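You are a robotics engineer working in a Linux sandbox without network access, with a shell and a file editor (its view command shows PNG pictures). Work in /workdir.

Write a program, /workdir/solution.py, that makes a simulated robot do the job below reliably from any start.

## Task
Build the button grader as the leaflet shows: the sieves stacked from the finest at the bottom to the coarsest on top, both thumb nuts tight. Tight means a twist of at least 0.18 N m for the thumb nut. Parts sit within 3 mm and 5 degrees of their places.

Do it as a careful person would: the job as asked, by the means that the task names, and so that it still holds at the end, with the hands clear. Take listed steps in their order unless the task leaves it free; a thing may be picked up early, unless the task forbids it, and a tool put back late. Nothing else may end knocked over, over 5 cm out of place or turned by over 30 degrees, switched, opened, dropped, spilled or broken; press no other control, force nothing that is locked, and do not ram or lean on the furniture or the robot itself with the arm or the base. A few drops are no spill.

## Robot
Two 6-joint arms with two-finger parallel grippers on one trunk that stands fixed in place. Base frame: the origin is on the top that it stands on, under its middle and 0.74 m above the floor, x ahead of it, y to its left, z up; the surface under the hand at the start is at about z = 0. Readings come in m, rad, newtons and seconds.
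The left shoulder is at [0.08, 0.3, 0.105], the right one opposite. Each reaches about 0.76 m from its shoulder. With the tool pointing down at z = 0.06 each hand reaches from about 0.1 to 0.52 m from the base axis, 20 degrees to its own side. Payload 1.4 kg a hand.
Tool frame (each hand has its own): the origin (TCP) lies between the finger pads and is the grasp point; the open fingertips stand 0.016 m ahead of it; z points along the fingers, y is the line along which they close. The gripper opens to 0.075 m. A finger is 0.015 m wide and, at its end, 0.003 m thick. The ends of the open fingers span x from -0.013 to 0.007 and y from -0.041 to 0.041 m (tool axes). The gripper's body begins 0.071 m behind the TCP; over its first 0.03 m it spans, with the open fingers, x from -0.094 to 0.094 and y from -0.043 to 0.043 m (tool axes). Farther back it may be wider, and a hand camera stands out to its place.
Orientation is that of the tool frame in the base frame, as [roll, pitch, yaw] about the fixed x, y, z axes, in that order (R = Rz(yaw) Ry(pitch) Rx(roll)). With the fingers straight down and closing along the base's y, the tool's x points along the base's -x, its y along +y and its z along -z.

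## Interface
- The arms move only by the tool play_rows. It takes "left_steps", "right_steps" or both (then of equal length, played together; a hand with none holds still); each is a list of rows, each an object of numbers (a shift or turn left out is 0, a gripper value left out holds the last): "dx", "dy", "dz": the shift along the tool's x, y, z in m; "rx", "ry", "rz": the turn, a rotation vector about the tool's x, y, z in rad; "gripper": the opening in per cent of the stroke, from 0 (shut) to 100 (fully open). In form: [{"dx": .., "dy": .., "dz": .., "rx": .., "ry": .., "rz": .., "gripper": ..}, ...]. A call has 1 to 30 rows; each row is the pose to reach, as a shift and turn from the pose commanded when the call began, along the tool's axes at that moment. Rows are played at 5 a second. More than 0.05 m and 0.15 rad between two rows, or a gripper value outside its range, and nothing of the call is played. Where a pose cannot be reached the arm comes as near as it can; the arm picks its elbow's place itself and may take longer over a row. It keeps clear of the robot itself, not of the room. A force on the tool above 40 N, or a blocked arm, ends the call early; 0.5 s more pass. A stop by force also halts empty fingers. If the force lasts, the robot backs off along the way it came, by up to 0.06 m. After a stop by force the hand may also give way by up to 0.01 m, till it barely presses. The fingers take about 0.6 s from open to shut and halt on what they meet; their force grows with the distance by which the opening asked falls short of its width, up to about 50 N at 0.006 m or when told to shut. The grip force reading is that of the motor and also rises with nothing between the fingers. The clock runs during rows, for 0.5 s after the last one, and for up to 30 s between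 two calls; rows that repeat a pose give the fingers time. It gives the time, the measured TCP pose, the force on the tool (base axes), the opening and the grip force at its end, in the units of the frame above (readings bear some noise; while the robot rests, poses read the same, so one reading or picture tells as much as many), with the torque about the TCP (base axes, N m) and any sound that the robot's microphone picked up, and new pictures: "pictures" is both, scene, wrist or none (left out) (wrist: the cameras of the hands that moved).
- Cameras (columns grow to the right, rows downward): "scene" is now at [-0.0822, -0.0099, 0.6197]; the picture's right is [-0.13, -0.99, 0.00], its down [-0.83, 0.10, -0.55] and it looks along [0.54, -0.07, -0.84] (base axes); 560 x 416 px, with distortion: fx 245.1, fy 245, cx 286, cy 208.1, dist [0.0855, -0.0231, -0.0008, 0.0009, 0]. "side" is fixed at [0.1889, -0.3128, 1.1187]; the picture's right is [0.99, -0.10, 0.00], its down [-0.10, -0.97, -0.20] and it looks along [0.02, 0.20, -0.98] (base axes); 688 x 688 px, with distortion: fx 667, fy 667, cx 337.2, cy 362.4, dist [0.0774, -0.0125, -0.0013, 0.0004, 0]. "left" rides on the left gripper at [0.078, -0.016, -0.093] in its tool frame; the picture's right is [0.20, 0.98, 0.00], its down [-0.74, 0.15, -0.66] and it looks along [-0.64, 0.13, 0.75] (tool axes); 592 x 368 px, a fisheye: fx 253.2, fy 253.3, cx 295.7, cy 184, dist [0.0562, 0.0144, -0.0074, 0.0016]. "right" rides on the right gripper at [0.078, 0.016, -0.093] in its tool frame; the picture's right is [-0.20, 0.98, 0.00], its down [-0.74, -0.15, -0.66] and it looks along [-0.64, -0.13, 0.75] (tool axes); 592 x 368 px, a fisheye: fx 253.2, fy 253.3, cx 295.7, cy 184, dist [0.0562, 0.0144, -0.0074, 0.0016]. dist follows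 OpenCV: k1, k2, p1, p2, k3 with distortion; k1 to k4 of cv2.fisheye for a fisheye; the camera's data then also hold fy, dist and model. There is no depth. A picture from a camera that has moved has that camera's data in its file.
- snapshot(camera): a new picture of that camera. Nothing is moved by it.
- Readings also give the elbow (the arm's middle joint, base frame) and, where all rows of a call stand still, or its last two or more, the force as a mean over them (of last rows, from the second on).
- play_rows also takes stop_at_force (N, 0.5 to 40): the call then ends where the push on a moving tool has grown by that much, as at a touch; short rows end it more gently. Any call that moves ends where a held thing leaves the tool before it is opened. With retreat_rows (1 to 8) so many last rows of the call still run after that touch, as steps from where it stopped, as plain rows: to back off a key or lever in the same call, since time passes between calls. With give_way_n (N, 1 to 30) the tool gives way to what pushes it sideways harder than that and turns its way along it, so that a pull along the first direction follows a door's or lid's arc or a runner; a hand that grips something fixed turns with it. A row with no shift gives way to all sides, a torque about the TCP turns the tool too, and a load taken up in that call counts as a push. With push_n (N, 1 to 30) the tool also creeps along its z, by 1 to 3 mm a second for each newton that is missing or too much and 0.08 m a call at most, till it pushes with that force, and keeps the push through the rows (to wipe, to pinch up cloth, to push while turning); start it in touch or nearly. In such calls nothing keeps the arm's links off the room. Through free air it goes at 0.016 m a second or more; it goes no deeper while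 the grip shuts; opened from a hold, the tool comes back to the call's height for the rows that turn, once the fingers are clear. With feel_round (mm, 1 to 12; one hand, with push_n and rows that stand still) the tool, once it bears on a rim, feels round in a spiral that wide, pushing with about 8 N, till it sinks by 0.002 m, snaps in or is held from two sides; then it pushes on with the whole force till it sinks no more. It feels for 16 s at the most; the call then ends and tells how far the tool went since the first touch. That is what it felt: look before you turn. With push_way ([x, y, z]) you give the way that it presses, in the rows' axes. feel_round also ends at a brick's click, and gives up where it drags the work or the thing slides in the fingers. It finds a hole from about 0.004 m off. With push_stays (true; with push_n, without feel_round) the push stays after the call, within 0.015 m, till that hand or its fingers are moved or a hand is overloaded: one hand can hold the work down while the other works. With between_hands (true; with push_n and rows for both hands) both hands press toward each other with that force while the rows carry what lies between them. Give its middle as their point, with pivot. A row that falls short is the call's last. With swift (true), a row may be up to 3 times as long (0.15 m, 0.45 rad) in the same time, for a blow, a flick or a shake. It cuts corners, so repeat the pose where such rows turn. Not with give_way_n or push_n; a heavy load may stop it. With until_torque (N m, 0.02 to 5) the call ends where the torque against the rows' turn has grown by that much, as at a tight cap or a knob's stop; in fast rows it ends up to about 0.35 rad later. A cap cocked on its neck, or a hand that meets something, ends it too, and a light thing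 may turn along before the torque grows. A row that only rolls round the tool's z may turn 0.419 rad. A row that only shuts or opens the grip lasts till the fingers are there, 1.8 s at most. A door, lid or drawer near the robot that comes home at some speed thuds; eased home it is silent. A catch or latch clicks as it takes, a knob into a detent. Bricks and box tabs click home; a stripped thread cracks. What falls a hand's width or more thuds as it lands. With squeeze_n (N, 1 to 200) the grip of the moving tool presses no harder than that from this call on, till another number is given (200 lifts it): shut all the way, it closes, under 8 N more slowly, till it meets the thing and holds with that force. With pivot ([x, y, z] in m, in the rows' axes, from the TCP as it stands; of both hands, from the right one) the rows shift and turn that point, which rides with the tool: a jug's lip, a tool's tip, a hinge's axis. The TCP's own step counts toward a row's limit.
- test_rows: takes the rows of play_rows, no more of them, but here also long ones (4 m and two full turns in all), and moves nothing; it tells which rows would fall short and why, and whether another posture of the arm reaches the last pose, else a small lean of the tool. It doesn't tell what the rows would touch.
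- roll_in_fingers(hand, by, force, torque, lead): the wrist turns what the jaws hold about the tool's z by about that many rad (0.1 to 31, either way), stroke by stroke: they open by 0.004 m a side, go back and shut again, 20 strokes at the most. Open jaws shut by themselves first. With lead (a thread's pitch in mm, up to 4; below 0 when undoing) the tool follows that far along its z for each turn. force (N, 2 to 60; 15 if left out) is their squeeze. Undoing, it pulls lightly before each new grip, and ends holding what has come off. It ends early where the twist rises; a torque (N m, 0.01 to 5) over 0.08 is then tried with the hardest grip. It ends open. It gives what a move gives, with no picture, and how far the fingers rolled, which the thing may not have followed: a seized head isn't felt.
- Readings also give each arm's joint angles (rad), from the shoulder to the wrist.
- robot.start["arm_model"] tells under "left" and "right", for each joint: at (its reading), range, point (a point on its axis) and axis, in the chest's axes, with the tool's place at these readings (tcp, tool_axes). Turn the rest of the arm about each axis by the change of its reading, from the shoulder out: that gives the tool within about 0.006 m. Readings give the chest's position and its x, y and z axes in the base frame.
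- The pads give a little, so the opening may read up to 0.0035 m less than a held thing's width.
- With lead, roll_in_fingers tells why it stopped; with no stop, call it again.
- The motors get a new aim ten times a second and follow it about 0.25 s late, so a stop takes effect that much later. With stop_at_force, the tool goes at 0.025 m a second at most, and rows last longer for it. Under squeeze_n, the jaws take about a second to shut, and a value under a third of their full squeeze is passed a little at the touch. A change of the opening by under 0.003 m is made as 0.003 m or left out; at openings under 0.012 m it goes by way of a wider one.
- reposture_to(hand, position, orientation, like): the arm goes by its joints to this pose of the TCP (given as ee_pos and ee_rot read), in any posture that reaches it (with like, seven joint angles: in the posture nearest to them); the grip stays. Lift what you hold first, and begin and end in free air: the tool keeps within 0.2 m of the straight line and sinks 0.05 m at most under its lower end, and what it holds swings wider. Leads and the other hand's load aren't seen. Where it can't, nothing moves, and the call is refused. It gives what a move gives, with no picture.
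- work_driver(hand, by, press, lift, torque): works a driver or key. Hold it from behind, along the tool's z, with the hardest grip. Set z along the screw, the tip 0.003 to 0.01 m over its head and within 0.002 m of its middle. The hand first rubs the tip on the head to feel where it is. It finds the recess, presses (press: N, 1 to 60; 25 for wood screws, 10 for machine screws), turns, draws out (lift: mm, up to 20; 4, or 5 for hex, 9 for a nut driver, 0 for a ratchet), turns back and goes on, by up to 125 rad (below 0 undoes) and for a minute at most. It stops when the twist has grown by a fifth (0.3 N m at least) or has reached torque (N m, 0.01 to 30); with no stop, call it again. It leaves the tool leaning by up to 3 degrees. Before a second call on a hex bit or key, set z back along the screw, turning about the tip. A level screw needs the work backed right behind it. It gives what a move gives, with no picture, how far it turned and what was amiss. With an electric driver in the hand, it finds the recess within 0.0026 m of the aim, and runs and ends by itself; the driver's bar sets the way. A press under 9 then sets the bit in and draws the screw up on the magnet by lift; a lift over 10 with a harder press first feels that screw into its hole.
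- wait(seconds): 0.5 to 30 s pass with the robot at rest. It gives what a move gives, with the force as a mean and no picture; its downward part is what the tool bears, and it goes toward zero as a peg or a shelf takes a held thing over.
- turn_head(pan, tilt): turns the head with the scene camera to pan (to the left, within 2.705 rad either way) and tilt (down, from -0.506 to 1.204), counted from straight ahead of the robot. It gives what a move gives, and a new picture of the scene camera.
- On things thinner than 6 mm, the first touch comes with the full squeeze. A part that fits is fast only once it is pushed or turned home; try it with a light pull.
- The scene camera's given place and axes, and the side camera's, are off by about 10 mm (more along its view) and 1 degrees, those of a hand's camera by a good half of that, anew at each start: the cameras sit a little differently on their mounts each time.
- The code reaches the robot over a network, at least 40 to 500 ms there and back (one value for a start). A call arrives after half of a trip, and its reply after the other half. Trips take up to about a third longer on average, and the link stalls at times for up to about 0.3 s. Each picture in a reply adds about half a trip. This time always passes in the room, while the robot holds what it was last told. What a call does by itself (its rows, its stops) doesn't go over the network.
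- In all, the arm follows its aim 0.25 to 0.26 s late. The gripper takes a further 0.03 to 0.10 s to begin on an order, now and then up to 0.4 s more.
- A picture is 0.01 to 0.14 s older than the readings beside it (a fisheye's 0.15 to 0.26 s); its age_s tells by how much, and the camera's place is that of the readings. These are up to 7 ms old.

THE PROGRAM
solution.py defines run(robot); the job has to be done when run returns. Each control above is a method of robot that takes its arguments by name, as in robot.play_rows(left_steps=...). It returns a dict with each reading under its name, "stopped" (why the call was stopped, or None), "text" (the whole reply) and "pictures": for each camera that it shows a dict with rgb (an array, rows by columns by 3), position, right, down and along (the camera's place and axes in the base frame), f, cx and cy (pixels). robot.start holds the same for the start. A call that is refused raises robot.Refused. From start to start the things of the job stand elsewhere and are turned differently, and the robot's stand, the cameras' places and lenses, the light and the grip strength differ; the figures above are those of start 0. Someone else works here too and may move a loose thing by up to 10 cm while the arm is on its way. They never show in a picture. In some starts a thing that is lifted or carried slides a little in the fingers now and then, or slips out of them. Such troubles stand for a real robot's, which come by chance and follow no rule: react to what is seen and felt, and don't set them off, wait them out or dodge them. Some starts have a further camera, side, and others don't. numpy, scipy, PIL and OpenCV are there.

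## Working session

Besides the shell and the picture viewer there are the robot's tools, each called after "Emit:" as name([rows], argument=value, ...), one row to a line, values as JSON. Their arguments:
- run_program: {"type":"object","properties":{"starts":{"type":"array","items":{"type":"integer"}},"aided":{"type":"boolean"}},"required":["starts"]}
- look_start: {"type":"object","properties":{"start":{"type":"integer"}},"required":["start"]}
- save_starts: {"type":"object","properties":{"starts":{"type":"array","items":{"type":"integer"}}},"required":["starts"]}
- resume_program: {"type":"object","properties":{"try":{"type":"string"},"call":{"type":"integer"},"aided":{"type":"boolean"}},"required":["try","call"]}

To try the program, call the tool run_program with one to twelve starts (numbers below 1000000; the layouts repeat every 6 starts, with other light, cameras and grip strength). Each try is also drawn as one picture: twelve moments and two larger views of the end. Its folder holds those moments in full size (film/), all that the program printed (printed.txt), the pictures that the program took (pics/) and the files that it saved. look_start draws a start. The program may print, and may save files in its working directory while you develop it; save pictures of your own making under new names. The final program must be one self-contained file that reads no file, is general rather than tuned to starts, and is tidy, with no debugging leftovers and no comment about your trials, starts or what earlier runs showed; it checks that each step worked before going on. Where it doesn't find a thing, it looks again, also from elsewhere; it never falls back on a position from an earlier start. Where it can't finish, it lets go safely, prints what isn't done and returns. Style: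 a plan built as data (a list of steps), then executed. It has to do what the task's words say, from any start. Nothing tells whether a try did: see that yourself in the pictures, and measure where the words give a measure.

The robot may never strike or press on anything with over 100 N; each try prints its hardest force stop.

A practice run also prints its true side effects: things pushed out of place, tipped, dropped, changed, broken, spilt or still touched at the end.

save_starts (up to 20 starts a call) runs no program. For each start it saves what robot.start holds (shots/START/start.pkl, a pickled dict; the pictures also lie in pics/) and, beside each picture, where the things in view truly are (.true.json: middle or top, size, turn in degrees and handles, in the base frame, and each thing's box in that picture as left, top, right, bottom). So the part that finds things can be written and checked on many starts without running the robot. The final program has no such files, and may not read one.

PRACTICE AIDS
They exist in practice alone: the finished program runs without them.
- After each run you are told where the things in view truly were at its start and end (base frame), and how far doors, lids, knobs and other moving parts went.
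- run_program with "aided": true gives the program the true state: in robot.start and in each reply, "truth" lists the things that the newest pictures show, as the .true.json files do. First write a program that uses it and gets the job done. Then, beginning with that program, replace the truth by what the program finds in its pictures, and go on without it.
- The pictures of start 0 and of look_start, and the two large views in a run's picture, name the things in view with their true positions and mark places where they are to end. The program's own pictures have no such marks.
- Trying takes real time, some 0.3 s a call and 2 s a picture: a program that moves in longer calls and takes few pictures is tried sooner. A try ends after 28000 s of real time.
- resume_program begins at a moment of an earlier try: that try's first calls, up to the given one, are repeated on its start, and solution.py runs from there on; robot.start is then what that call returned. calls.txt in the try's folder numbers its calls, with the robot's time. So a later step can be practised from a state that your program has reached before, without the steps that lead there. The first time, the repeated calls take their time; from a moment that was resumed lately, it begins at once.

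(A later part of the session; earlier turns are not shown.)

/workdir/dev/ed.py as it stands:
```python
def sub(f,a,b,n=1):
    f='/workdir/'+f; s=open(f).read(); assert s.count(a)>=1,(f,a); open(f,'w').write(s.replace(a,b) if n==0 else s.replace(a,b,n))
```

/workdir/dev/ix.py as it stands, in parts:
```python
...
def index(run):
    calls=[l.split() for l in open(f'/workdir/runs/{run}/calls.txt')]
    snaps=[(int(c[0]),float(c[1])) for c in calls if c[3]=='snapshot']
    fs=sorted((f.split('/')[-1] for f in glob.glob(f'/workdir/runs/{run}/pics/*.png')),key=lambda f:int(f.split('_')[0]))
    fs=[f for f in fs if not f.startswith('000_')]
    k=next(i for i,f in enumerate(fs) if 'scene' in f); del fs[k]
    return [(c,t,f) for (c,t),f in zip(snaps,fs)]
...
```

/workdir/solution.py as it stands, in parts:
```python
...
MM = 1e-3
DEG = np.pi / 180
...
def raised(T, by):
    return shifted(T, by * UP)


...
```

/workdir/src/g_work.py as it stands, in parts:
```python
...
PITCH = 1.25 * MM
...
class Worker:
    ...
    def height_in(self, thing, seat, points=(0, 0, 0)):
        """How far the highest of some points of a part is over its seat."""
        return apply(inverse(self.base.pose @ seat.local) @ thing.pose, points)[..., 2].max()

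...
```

```bash
cd /workdir && cmp solution.py dev/final_v2.py && echo same && wc solution.py && grep -n "def tighten" -A75 src/g_work.py
```

```text
same
  2040  12408 101203 solution.py
511:    def tighten(self, name, seat):
512-        """Turn a nut down till it twice withstands the torque at its seat.
513-
514-        There the fingers slip before they can harm it; short strokes keep them from creeping off it."""
515-        nut = self.things[name]
516-        arm, grip, first, last = self.widest_stroke(nut, seat)
517-        self.park(self.other(arm))
518-        self.go(arm, flat(*raised(nut.pose, 22 * MM)[:3, 3], (first + last) / 2) @ grip, TURNING_HOLD.opening)
519-        self.track(arm, nut, seat)
520-        self.body.line(arm, flat(*nut.pose[:3, 3], (first + last) / 2) @ grip)
521-        friction, squeeze, proofs, firm = [self.stroke(arm, nut, seat, grip, first, last)], 25, 0, False
522-        if None in friction:
523-            raise Trouble(f"the {arm.name} hand cannot turn freely round the {nut.name}")
524-        for _ in range(int(1.3 * (self.height_in(nut, seat) + 2 * MM) / PITCH * 2 * np.pi / (first - last)) + 16):
525-            span = min(first - last, (30 if firm else 60 if self.height_in(nut, seat) < 1.3 * MM else 180) * DEG)
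526-            reading = self.stroke(arm, nut, seat, grip, last + span, last, squeeze)
527-            if reading is None:
528-                firm = True
529-                continue
530-            torque, low = reading - np.median(friction), self.height_in(nut, seat) < 2.5 * MM
531-            firm = low and torque > TIGHT / 2.5
532-            if not low:
533-                friction.append(reading)
534-            if not firm:
535-                nut.nominal = raised(nut.nominal, -PITCH * span / (2 * np.pi))
536-            elif torque > TIGHT and squeeze > 30:
537-                proofs += 1
538-            else:
539-                squeeze = min(max(squeeze + 4, 33), 50)
540-            if proofs == 2:
541-                break
542-        self.swing(arm, nut, grip, (first + last) / 2)
543-        self.rise(arm, 28 * MM)
544-        if proofs < 2:
545-            raise Trouble(f"the {nut.name} does not come tight at its seat")
546-
547-    def track(self, arm, nut, seat):
548-        """See how far down its stud a nut is."""
549-        nut.loosen(spread(0.3, 0.3, 0.3, 0.0))
550-        nut.expect(seat.at(yaw_of(nut.local)), spread(0.3, 100.0, 0.3, 5.0))
551-        self.base.loosen(spread(0.8, 0.0, 0.0, 0.6))
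552-        for _ in range(2):
553-            if self.look(arm.name, things=self.scene.built()).get(nut, 0.0) > FOUND:
554-                return
555-            nut.loosen(spread(2.0, 2.0, 0.0, 0.0))
556-        raise Trouble(f"the {nut.name} is not seen on its stud")
557-
558-    def install(self, name, seat, method):
559-        method(self, *self.pick(self.things[name], seat), seat)
560-
561-    # ---- when something has gone wrong
562-
563-    def put_back(self, arm):
564-        """Set the held part down where it was taken from the table."""
565-        thing, hold = arm.held, HOLDS[arm.held.shape]
566-        grip = inverse(thing.local)
567-        upright = tool_pose(grip[:3, 3], heading_of(grip), np.clip(np.pi - lean_of(grip), 15 * DEG, 50 * DEG))
568-        sunk = apply(upright @ thing.local, thing.shape.corners)[:, 2].min()
569-
570-        def spot(yaw, lift):
571-            return raised(self.homes[thing] @ flat(0, 0, 0, yaw) @ upright, lift - sunk)
572-
573-        yaw = self.best_turn(arm, thing, hold.narrow, lambda yaw: [spot(yaw, 0.0), spot(yaw, HOVER)], Space.WALL_X)[1]
574-        self.park(self.other(arm))
575-        self.go(arm, spot(yaw, HOVER))
576-        self.body.line(arm, spot(yaw, -1.5 * MM), 0.3, free=False)
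577-        self.body.grip(arm, hold.narrow)
578-        arm.held = None
579-        thing.put(Ground, flat(*thing.pose[:2, 3], 0.0, yaw_of(thing.pose)),
580-                  spread(4.0, 0.1, 0.1, 3.0 * bool(thing.shape.period)))
581-        self.rise(arm, HOVER)
582-
583-    def recover(self):
584-        """Get both hands empty and clear."""
585-        for arm in self.arms.values():
586-            if arm.held and not HOLDS[arm.held.shape].fits(arm.opening):
```

```bash
cd /workdir && cat dev/ed.py | head -30; cat build.sh; grep -n "def stroke" -A32 src/g_work.py; diff -r src dev/src_v2 && echo src_same; cat dev/ix.py | head -40; ls
```

```text
def sub(f,a,b,n=1):
    f='/workdir/'+f; s=open(f).read(); assert s.count(a)>=1,(f,a); open(f,'w').write(s.replace(a,b) if n==0 else s.replace(a,b,n))
#!/bin/sh
# usage: build.sh            -> final solution
#        build.sh "dict(...)" -> with the development harness
cd /workdir
if [ -n "$1" ]; then
  cat src/*.py > solution.py
  printf '\nCONFIG = %s\n' "$1" >> solution.py; cat dev/harness.py $2 >> solution.py
else
python3 - <<'PY'
import glob, re
text = "\n\n\n".join(open(f).read().strip("\n") for f in sorted(glob.glob("src/*.py"))) + "\n"
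text = re.sub(r"\n\n    def note\(self, \*what\):\n        pass", "", text)
text = re.sub(r"(?m)^ +self\.note\(.*\n", "", text)
text = re.sub(r"\n{4,}", "\n\n\n", text)
assert "note(" not in text
open("solution.py", "w").write(text)
PY
fi
python3 -m py_compile solution.py
487:    def stroke(self, arm, nut, seat, grip, first, last, squeeze=None):
488-        """Turn a nut by one stroke, or without a squeeze the open hand alone.
489-
490-        Gives the torque read at the end, or None if the fingers slid off the nut."""
491-        hold = TURNING_HOLD
492-        self.swing(arm, nut, grip, first)
493-        self.track(arm, nut, seat)
494-        self.body.settle(arm, flat(*nut.pose[:3, 3], first) @ grip, spread(1.3, 1.8, 2.5, 5.0), 3, PAD)
495-        if squeeze:
496-            self.body.grip(arm, 0.0, squeeze)
497-            if not hold.fits(arm.opening):
498-                self.body.grip(arm, hold.opening)
499-                raise Trouble(f"the fingers missed the {nut.name}")
500-        self.twirl(arm, nut, first - last, 1.2)
501-        torque = (arm.torque + np.cross(arm.tool[:3, 3] - nut.pose[:3, 3], arm.force))[2]
502-        self.note("turned", squeeze, torque, arm.torque * 100, arm.force, self.height_in(nut, seat) / MM, wrap(heading_of(arm.tool) - last) / DEG)
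503-        slid = self.body.stopped or squeeze and not hold.fits(arm.opening)
504-        self.body.grip(arm, hold.opening)
505-        if slid or self.body.stopped:
506-            self.note("slid")
507-            self.body.grip(arm, hold.opening)
508-            return None
509-        return torque
510-
511-    def tighten(self, name, seat):
512-        """Turn a nut down till it twice withstands the torque at its seat.
513-
514-        There the fingers slip before they can harm it; short strokes keep them from creeping off it."""
515-        nut = self.things[name]
516-        arm, grip, first, last = self.widest_stroke(nut, seat)
517-        self.park(self.other(arm))
518-        self.go(arm, flat(*raised(nut.pose, 22 * MM)[:3, 3], (first + last) / 2) @ grip, TURNING_HOLD.opening)
519-        self.track(arm, nut, seat)
src_same
import sys,glob
def index(run):
    calls=[l.split() for l in open(f'/workdir/runs/{run}/calls.txt')]
    snaps=[(int(c[0]),float(c[1])) for c in calls if c[3]=='snapshot']
    fs=sorted((f.split('/')[-1] for f in glob.glob(f'/workdir/runs/{run}/pics/*.png')),key=lambda f:int(f.split('_')[0]))
    fs=[f for f in fs if not f.startswith('000_')]
    k=next(i for i,f in enumerate(fs) if 'scene' in f); del fs[k]
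    return [(c,t,f) for (c,t),f in zip(snaps,fs)]
if __name__=='__main__':
    import cv2,numpy as np
    run,a,b=sys.argv[1],float(sys.argv[2]),float(sys.argv[3]); step=int(sys.argv[4]) if len(sys.argv)>4 else 1
    ims=[]
    for c,t,f in [x for x in index(run) if a<=x[1]<=b][::step][:30]:
        im=cv2.resize(cv2.imread(f'/workdir/runs/{run}/pics/{f}'),(592,368))[0:330,110:480]; im=cv2.resize(im,None,fx=.72,fy=.72,interpolation=cv2.INTER_AREA)
        im=(255*(im/255.)**0.75).astype(np.uint8); cv2.putText(im,f'{t:.0f}s {f[:-4]}',(3,14),0,0.45,(0,255,255),1); ims.append(im)
    while len(ims)%6: ims.append(0*ims[0])
    cv2.imwrite('/workdir/view/'+(sys.argv[5] if len(sys.argv)>5 else 'm')+'.png',np.vstack([np.hstack(ims[i:i+6]) for i in range(0,len(ims),6)]))
__pycache__
build.sh
dev
lg.sh
mont.py
pics
runs
shots
solution.py
src
start0
view
xb.sh
```

```bash
cd /workdir && ls runs | tail -30; for d in runs/*2171*; do echo $d; cat $d/printed.txt | head -60; done
```

```text
033_start54
033_start55
033_start56
033_start57
034_start58
034_start59
034_start60
034_start61
034_start62
034_start63
034_start64
034_start65
034_start66
034_start67
034_start68
034_start69
035_start103004
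035_start1070
035_start214005
035_start2171
035_start325006
035_start3272
035_start4373
035_start5474
035_start6575
035_start70001
035_start81002
035_start92003
036_start6575
036_start92003
runs/035_start2171
Trying to stack the yellow sieve: the yellow sieve cannot be lined up with its place.
Trying to start the left nut: the left nut is no longer seen in the fingers.
The grader is built.
```

```bash
cd /workdir && ls runs/035_start2171; head -5 runs/035_start2171/calls.txt; wc -l runs/035_start2171/calls.txt; tail -3 runs/035_start2171/calls.txt; cat dev/st.py | head -30; cat dev/tq.py | head -30; grep -n "no longer seen" -B22 -A8 src/*.py | head -120
```

```text
calls.txt
film
film.png
pics
printed.txt
solution.py
1 2.9 s play_rows
2 5.7 s play_rows
3 7.6 s play_rows
4 8.8 s wait
5 9.0 s snapshot
1005 runs/035_start2171/calls.txt
1003 2004.5 s play_rows
1004 2006.3 s play_rows
1005 2010.3 s play_rows
from rl import *
import re
np.set_printoptions(precision=1,suppress=True,linewidth=220,floatmode='fixed')
fmt=lambda v:f'{v[0]:+.1f},{v[1]:+.1f}'
for run in sys.argv[1:]:
    L=looks(run); log=open(f'/workdir/runs/{run}/log.txt').read()
    steps={int(k):int(c) for c,k in re.findall(r'\[(\d+) \d+s\] STEP (\d+)',log)}
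    if 16 not in steps: continue
    # truth relative to the base, averaged over late looks (the base jiggles, which dithers the rounding)
    acc={}
    for c,d in L.items():
        b=[t for t in d['truth'] if t['name']=='grader base']
        if c<steps[12] or not b: continue
        for t in d['truth']:
            if t['name'] in('sieve','catch pan','grader lid'): acc.setdefault(round((t['centre'][2]-0.021)/0.024),[]).append(np.array(t['centre'][:2])-b[0]['centre'][:2])
    est=[]
    for k in range(3,11):
        w=ck(run,steps[k+1]); th=max((t for t in w.scene.known() if t.parent is w.base),key=lambda t:t.local[2,3]); est.append((th.pose-w.base.pose)[:2,3]*1000)
    print(run[-2:],'true',' '.join(fmt(1000*np.mean(acc[k],0)) if k in acc else '   ---   ' for k in range(8)),' max %.1f'%max(norm(1000*np.mean(v,0)) for v in acc.values()))
    print('   est ',' '.join(map(fmt,est)))
import re,sys,glob,numpy as np
for f in sorted(glob.glob('/workdir/runs/03[36]_*/log.txt')):
    log=open(f).read()
    for part in re.split(r'STEP 1[67] ',log)[1:]:
        rows=[(m[0],float(m[1]),float(m[2])) for m in re.findall(r'turned (\w+) ([-\d.]+) \[.*\] \[.*\] ([-\d.]+)',part)]
        base=np.median([t for s,t,h in rows if h>2.5])
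        print(f.split('/')[-2],part[12:17],f'open {rows[0][1]:.2f} base {base:.2f} sd {np.std([t for s,t,h in rows if h>2.5]):.3f} n={len(rows)}',' '.join(f'{s}:{t-base:.2f}' for s,t,h in rows[-7:]))
src/g_work.py-168-        self.look("scene", search=True)
src/g_work.py-169-        if not self.base.known:
src/g_work.py-170-            raise Trouble("the base is not in view")
src/g_work.py-171-        for count, _ in enumerate(self.tour()):
src/g_work.py-172-            if count >= 5 and all(thing.known for thing in self.things.values()):
src/g_work.py-173-                break
src/g_work.py-174-        self.scene.sort_pairs()
src/g_work.py-175-
src/g_work.py-176-    def find(self, thing):
src/g_work.py-177-        if not thing.known and not any(thing.known for _ in self.hunt(thing)):
src/g_work.py-178-            raise Trouble(f"the {thing.name} is nowhere to be seen")
src/g_work.py-179-
src/g_work.py-180-    def watch(self, arm, *names):
src/g_work.py-181-        """Look at the held part, which may have slid in the fingers, and at what is built; gives their scores."""
src/g_work.py-182-        thing = arm.held
src/g_work.py-183-        for doubt in (0.5, 3.0, 8.0):
src/g_work.py-184-            if not HOLDS[thing.shape].fits(arm.opening):
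src/g_work.py-185-                break
src/g_work.py-186-            thing.loosen(doubt * HOLDS[thing.shape].slide)
src/g_work.py-187-            scores = self.look(arm.name, *names, things=self.scene.built())
src/g_work.py-188-            if scores.get(thing, 0.0) > FOUND:
src/g_work.py-189-                return scores
src/g_work.py:190:        raise Trouble(f"the {thing.name} is no longer seen in the fingers")
src/g_work.py-191-
src/g_work.py-192-    def witness(self, arm, point):
src/g_work.py-193-        """Bring the other hand's camera to see a point of the base from the side; gives the cameras that then help."""
src/g_work.py-194-        helper = self.other(arm)
src/g_work.py-195-        for distance in (0.2, 0.24, 0.29):
src/g_work.py-196-            target = self.vantage(helper, apply(self.base.pose, point), distance, heading_of(arm.tool), (45, 35, 55, 25, 65))
src/g_work.py-197-            if target is not None:
src/g_work.py-198-                self.go(helper, target, FULL_OPENING)
```

```bash
cd /workdir && python3 - <<'E'
import sys; sys.path.insert(0,'dev')
from ix import index
L=index('035_start2171')
for c,t,f in L:
    if 1000<t<1500: print(c,int(t),f,end=' | ')
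E
```

```text
575 1003 628_left.png | 578 1010 631_left.png | 581 1017 635_right.png | 584 1021 638_left.png | 585 1022 639_right.png | 589 1027 643_left.png | 590 1028 644_right.png | 593 1032 647_left.png | 594 1033 648_right.png | 600 1048 654_left.png | 603 1053 657_left.png | 608 1066 662_right.png | 611 1070 666_right.png | 614 1073 669_right.png | 619 1081 674_right.png | 622 1089 677_right.png | 625 1098 680_left.png | 628 1102 683_right.png | 629 1103 684_left.png | 633 1108 688_right.png | 634 1109 689_left.png | 638 1115 693_right.png | 639 1116 694_left.png | 643 1121 698_right.png | 644 1122 699_left.png | 648 1128 704_right.png | 649 1129 705_left.png | 653 1134 709_right.png | 654 1135 710_left.png | 658 1141 714_right.png | 659 1142 715_left.png | 665 1158 721_right.png | 668 1162 724_right.png | 673 1176 729_left.png | 677 1184 733_left.png | 683 1199 740_left.png | 690 1218 747_left.png | 697 1236 754_left.png | 705 1256 763_left.png | 711 1274 769_left.png | 717 1291 775_left.png | 723 1308 781_left.png | 729 1325 788_left.png | 735 1342 794_left.png | 741 1359 800_left.png | 747 1376 806_left.png | 753 1393 813_left.png | 759 1410 819_left.png | 765 1427 825_left.png | 771 1444 831_left.png | 777 1461 838_left.png | 785 1480 846_left.png | 792 1495 853_left.png | 
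```

```bash
cd /workdir && python3 dev/ix.py 035_start2171 900 1060 1 n2171
```

```text
(no output)
```

View /workdir/view/n2171.png

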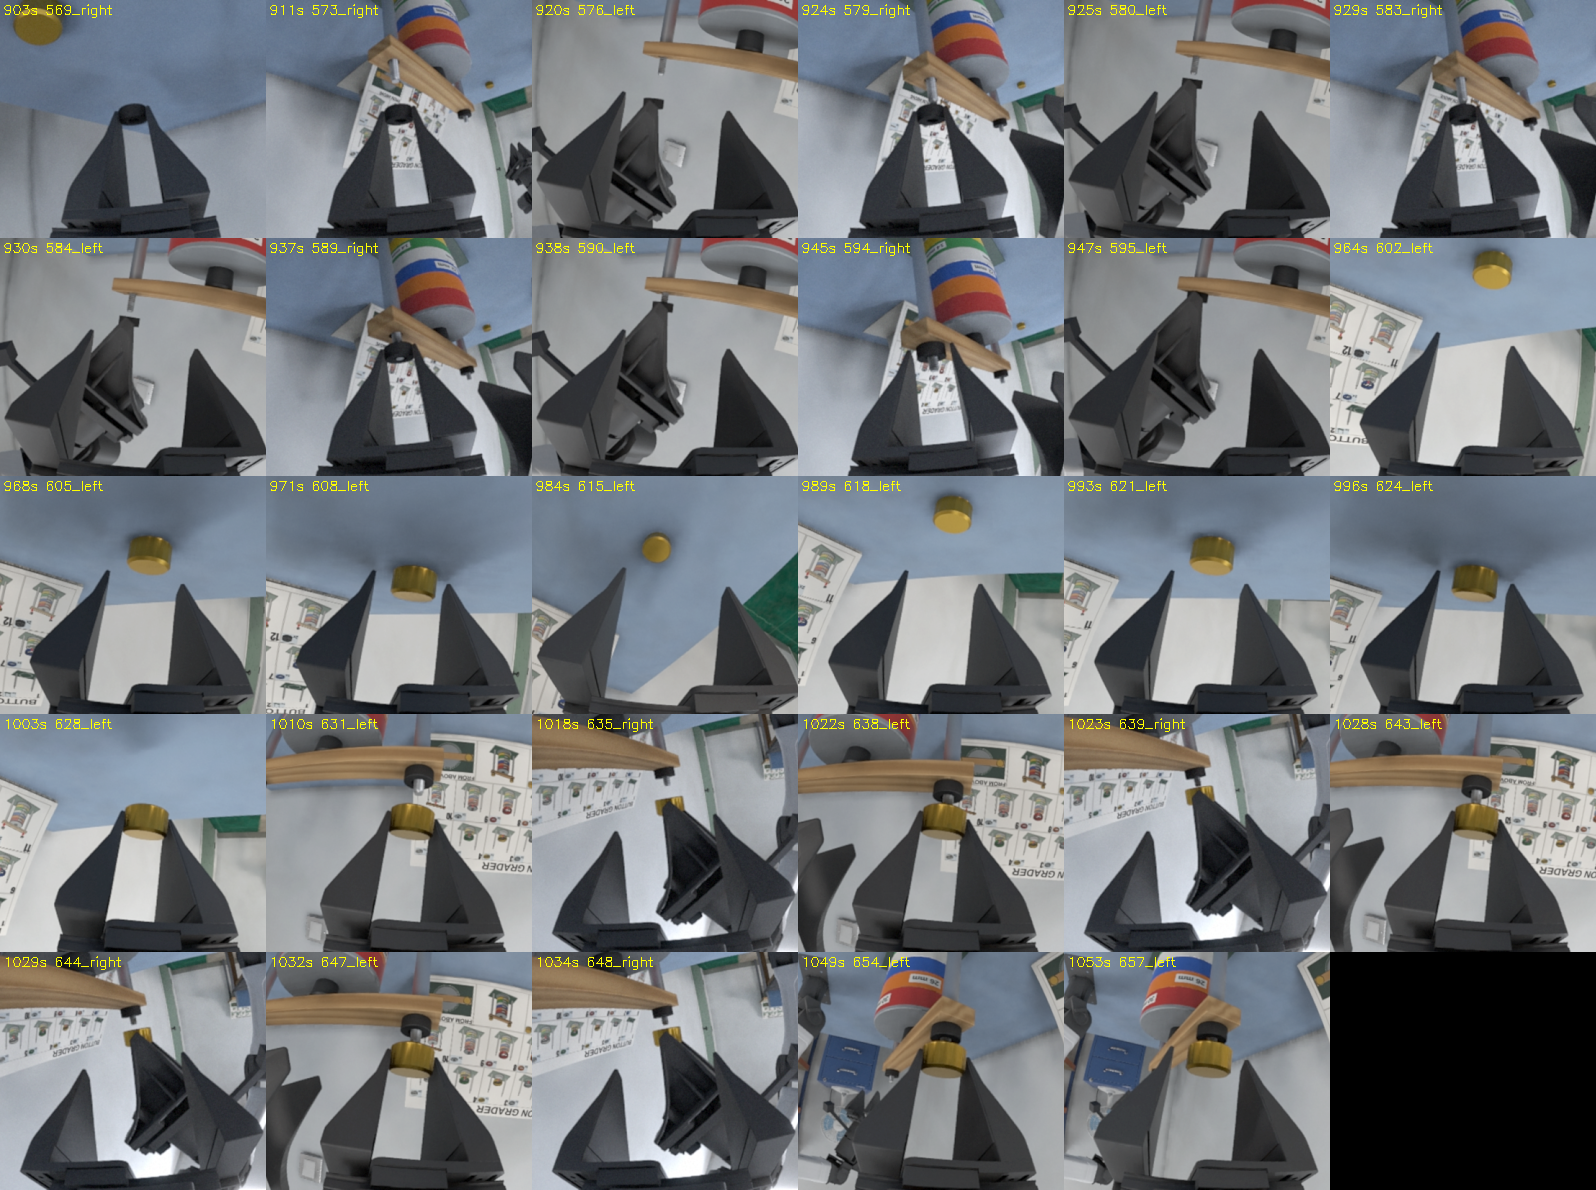

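```bash
cd /workdir && python3 - <<'E'
import sys; sys.path.insert(0,'dev')
from ed import sub
sub('src/g_work.py','''            span = min(first - last, (30 if firm else 60 if self.height_in(nut, seat) < 1.3 * MM else 180) * DEG)
''','''            near = self.height_in(nut, seat) < 1.3 * MM
            span = min(first - last, (30 if firm else 60 if near else 180) * DEG)
''')
sub('src/g_work.py','''                nut.nominal = raised(nut.nominal, -PITCH * span / (2 * np.pi))
            elif''','''                nut.nominal = raised(nut.nominal, -PITCH * span / (2 * np.pi))
                squeeze = min(squeeze + 1, 50) if near else squeeze
            elif''')
E
./build.sh && awk 'length>128' solution.py; diff dev/final_v2.py solution.py; grep -n "^TIGHT\|^PITCH" solution.py; python3 dev/tq.py | tail -32
```

```text
1921c1921,1922
<             span = min(first - last, (30 if firm else 60 if self.height_in(nut, seat) < 1.3 * MM else 180) * DEG)
---
>             near = self.height_in(nut, seat) < 1.3 * MM
>             span = min(first - last, (30 if firm else 60 if near else 180) * DEG)
1931a1933
>                 squeeze = min(squeeze + 1, 50) if near else squeeze
1414:PITCH = 1.25 * MM
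1415:TIGHT = 0.26
033_start36 left  open 0.09 base 0.14 sd 0.022 n=25 25:0.03 25:-0.01 25:-0.02 25:0.04 25:0.22 33:0.34 33:0.30
033_start36 right open 0.17 base 0.16 sd 0.018 n=29 25:-0.02 25:0.01 25:0.11 33:0.26 37:0.26 41:0.44 41:0.47
033_start46 left  open 0.14 base 0.16 sd 0.024 n=26 25:0.02 25:0.01 25:0.01 25:0.00 25:0.21 33:0.31 33:0.42
033_start46 right open 0.13 base 0.16 sd 0.014 n=25 25:0.00 25:0.06 25:0.02 25:0.02 25:0.23 33:0.44 33:0.29
033_start49 left  open 0.17 base 0.15 sd 0.017 n=26 25:-0.02 25:0.04 25:0.06 25:0.20 33:0.22 37:0.35 37:0.34
033_start49 right open 0.13 base 0.18 sd 0.028 n=29 25:-0.02 25:-0.02 25:0.01 25:0.02 25:0.27 33:0.35 33:0.38
033_start50 left  open 0.11 base 0.15 sd 0.024 n=25 25:-0.03 25:-0.04 25:-0.01 25:0.06 25:0.30 33:0.36 33:0.33
033_start50 right open 0.11 base 0.14 sd 0.022 n=31 25:0.13 33:0.26 37:0.16 41:0.22 45:0.28 45:0.25 49:0.39
033_start51 left  open 0.16 base 0.17 sd 0.021 n=25 25:-0.04 25:-0.04 25:-0.03 25:0.06 25:0.24 33:0.40 33:0.42
033_start51 right open 0.13 base 0.15 sd 0.026 n=29 25:0.03 25:0.01 25:0.03 25:0.07 25:0.34 33:0.41 33:0.37
033_start52 left  open 0.13 base 0.17 sd 0.025 n=25 25:0.00 25:-0.04 25:-0.02 25:-0.01 25:0.26 33:0.43 33:0.50
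033_start52 right open 0.16 base 0.16 sd 0.022 n=24 25:0.01 25:0.07 25:0.00 25:0.00 25:0.15 33:0.47 33:0.36
033_start53 left  open 0.16 base 0.16 sd 0.014 n=28 25:0.05 25:0.10 25:0.12 33:0.15 37:0.26 41:0.30 41:0.28
033_start53 right open 0.14 base 0.16 sd 0.020 n=27 25:0.02 25:0.01 25:0.11 33:0.16 37:0.33 37:0.25 41:0.27
033_start54 left  open 0.16 base 0.14 sd 0.020 n=25 25:0.02 25:0.00 25:-0.02 25:0.01 25:0.32 33:0.41 33:0.35
033_start54 right open 0.16 base 0.15 sd 0.014 n=26 25:0.01 25:0.01 25:0.02 25:-0.03 25:0.27 33:0.30 33:0.36
033_start55 left  open 0.15 base 0.15 sd 0.017 n=25 25:-0.03 25:-0.03 25:-0.03 25:0.30 33:0.22 37:0.31 37:0.32
033_start55 right open 0.14 base 0.17 sd 0.018 n=29 25:0.01 25:-0.01 25:0.00 25:0.09 25:0.13 33:0.29 33:0.39
033_start56 left  open 0.11 base 0.12 sd 0.019 n=25 25:0.02 25:0.04 25:0.09 25:0.01 25:0.21 33:0.39 33:0.34
033_start56 right open 0.12 base 0.14 sd 0.018 n=27 25:-0.02 25:0.02 25:0.02 25:0.33 33:0.29 33:0.25 37:0.29
033_start57 left  open 0.15 base 0.15 sd 0.019 n=24 25:-0.04 25:0.03 25:0.03 25:0.03 25:0.18 33:0.41 33:0.37
033_start57 right open 0.16 base 0.16 sd 0.017 n=28 25:-0.03 25:0.01 25:0.02 25:0.02 25:0.23 33:0.35 33:0.33
036_start6575 left  open 0.16 base 0.15 sd 0.014 n=24 25:-0.04 25:0.00 25:0.06 25:0.23 33:0.26 37:0.28 37:0.26
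036_start6575 right open 0.17 base 0.16 sd 0.016 n=26 25:0.00 25:0.03 25:0.00 25:0.01 25:0.14 33:0.34 33:0.28
036_start92003 left  open 0.13 base 0.15 sd 0.014 n=24 25:0.02 25:0.01 25:0.04 25:0.15 33:0.26 33:0.22 37:0.28
036_start92003 right open 0.16 base 0.17 sd 0.018 n=26 25:-0.02 25:0.00 25:-0.01 25:-0.01 25:0.18 33:0.27 33:0.31
```

```bash
cd /workdir && cp solution.py dev/final_v3.py && rm -rf dev/src_v3 && cp -r src dev/src_v3
```

```text
(no output)
```

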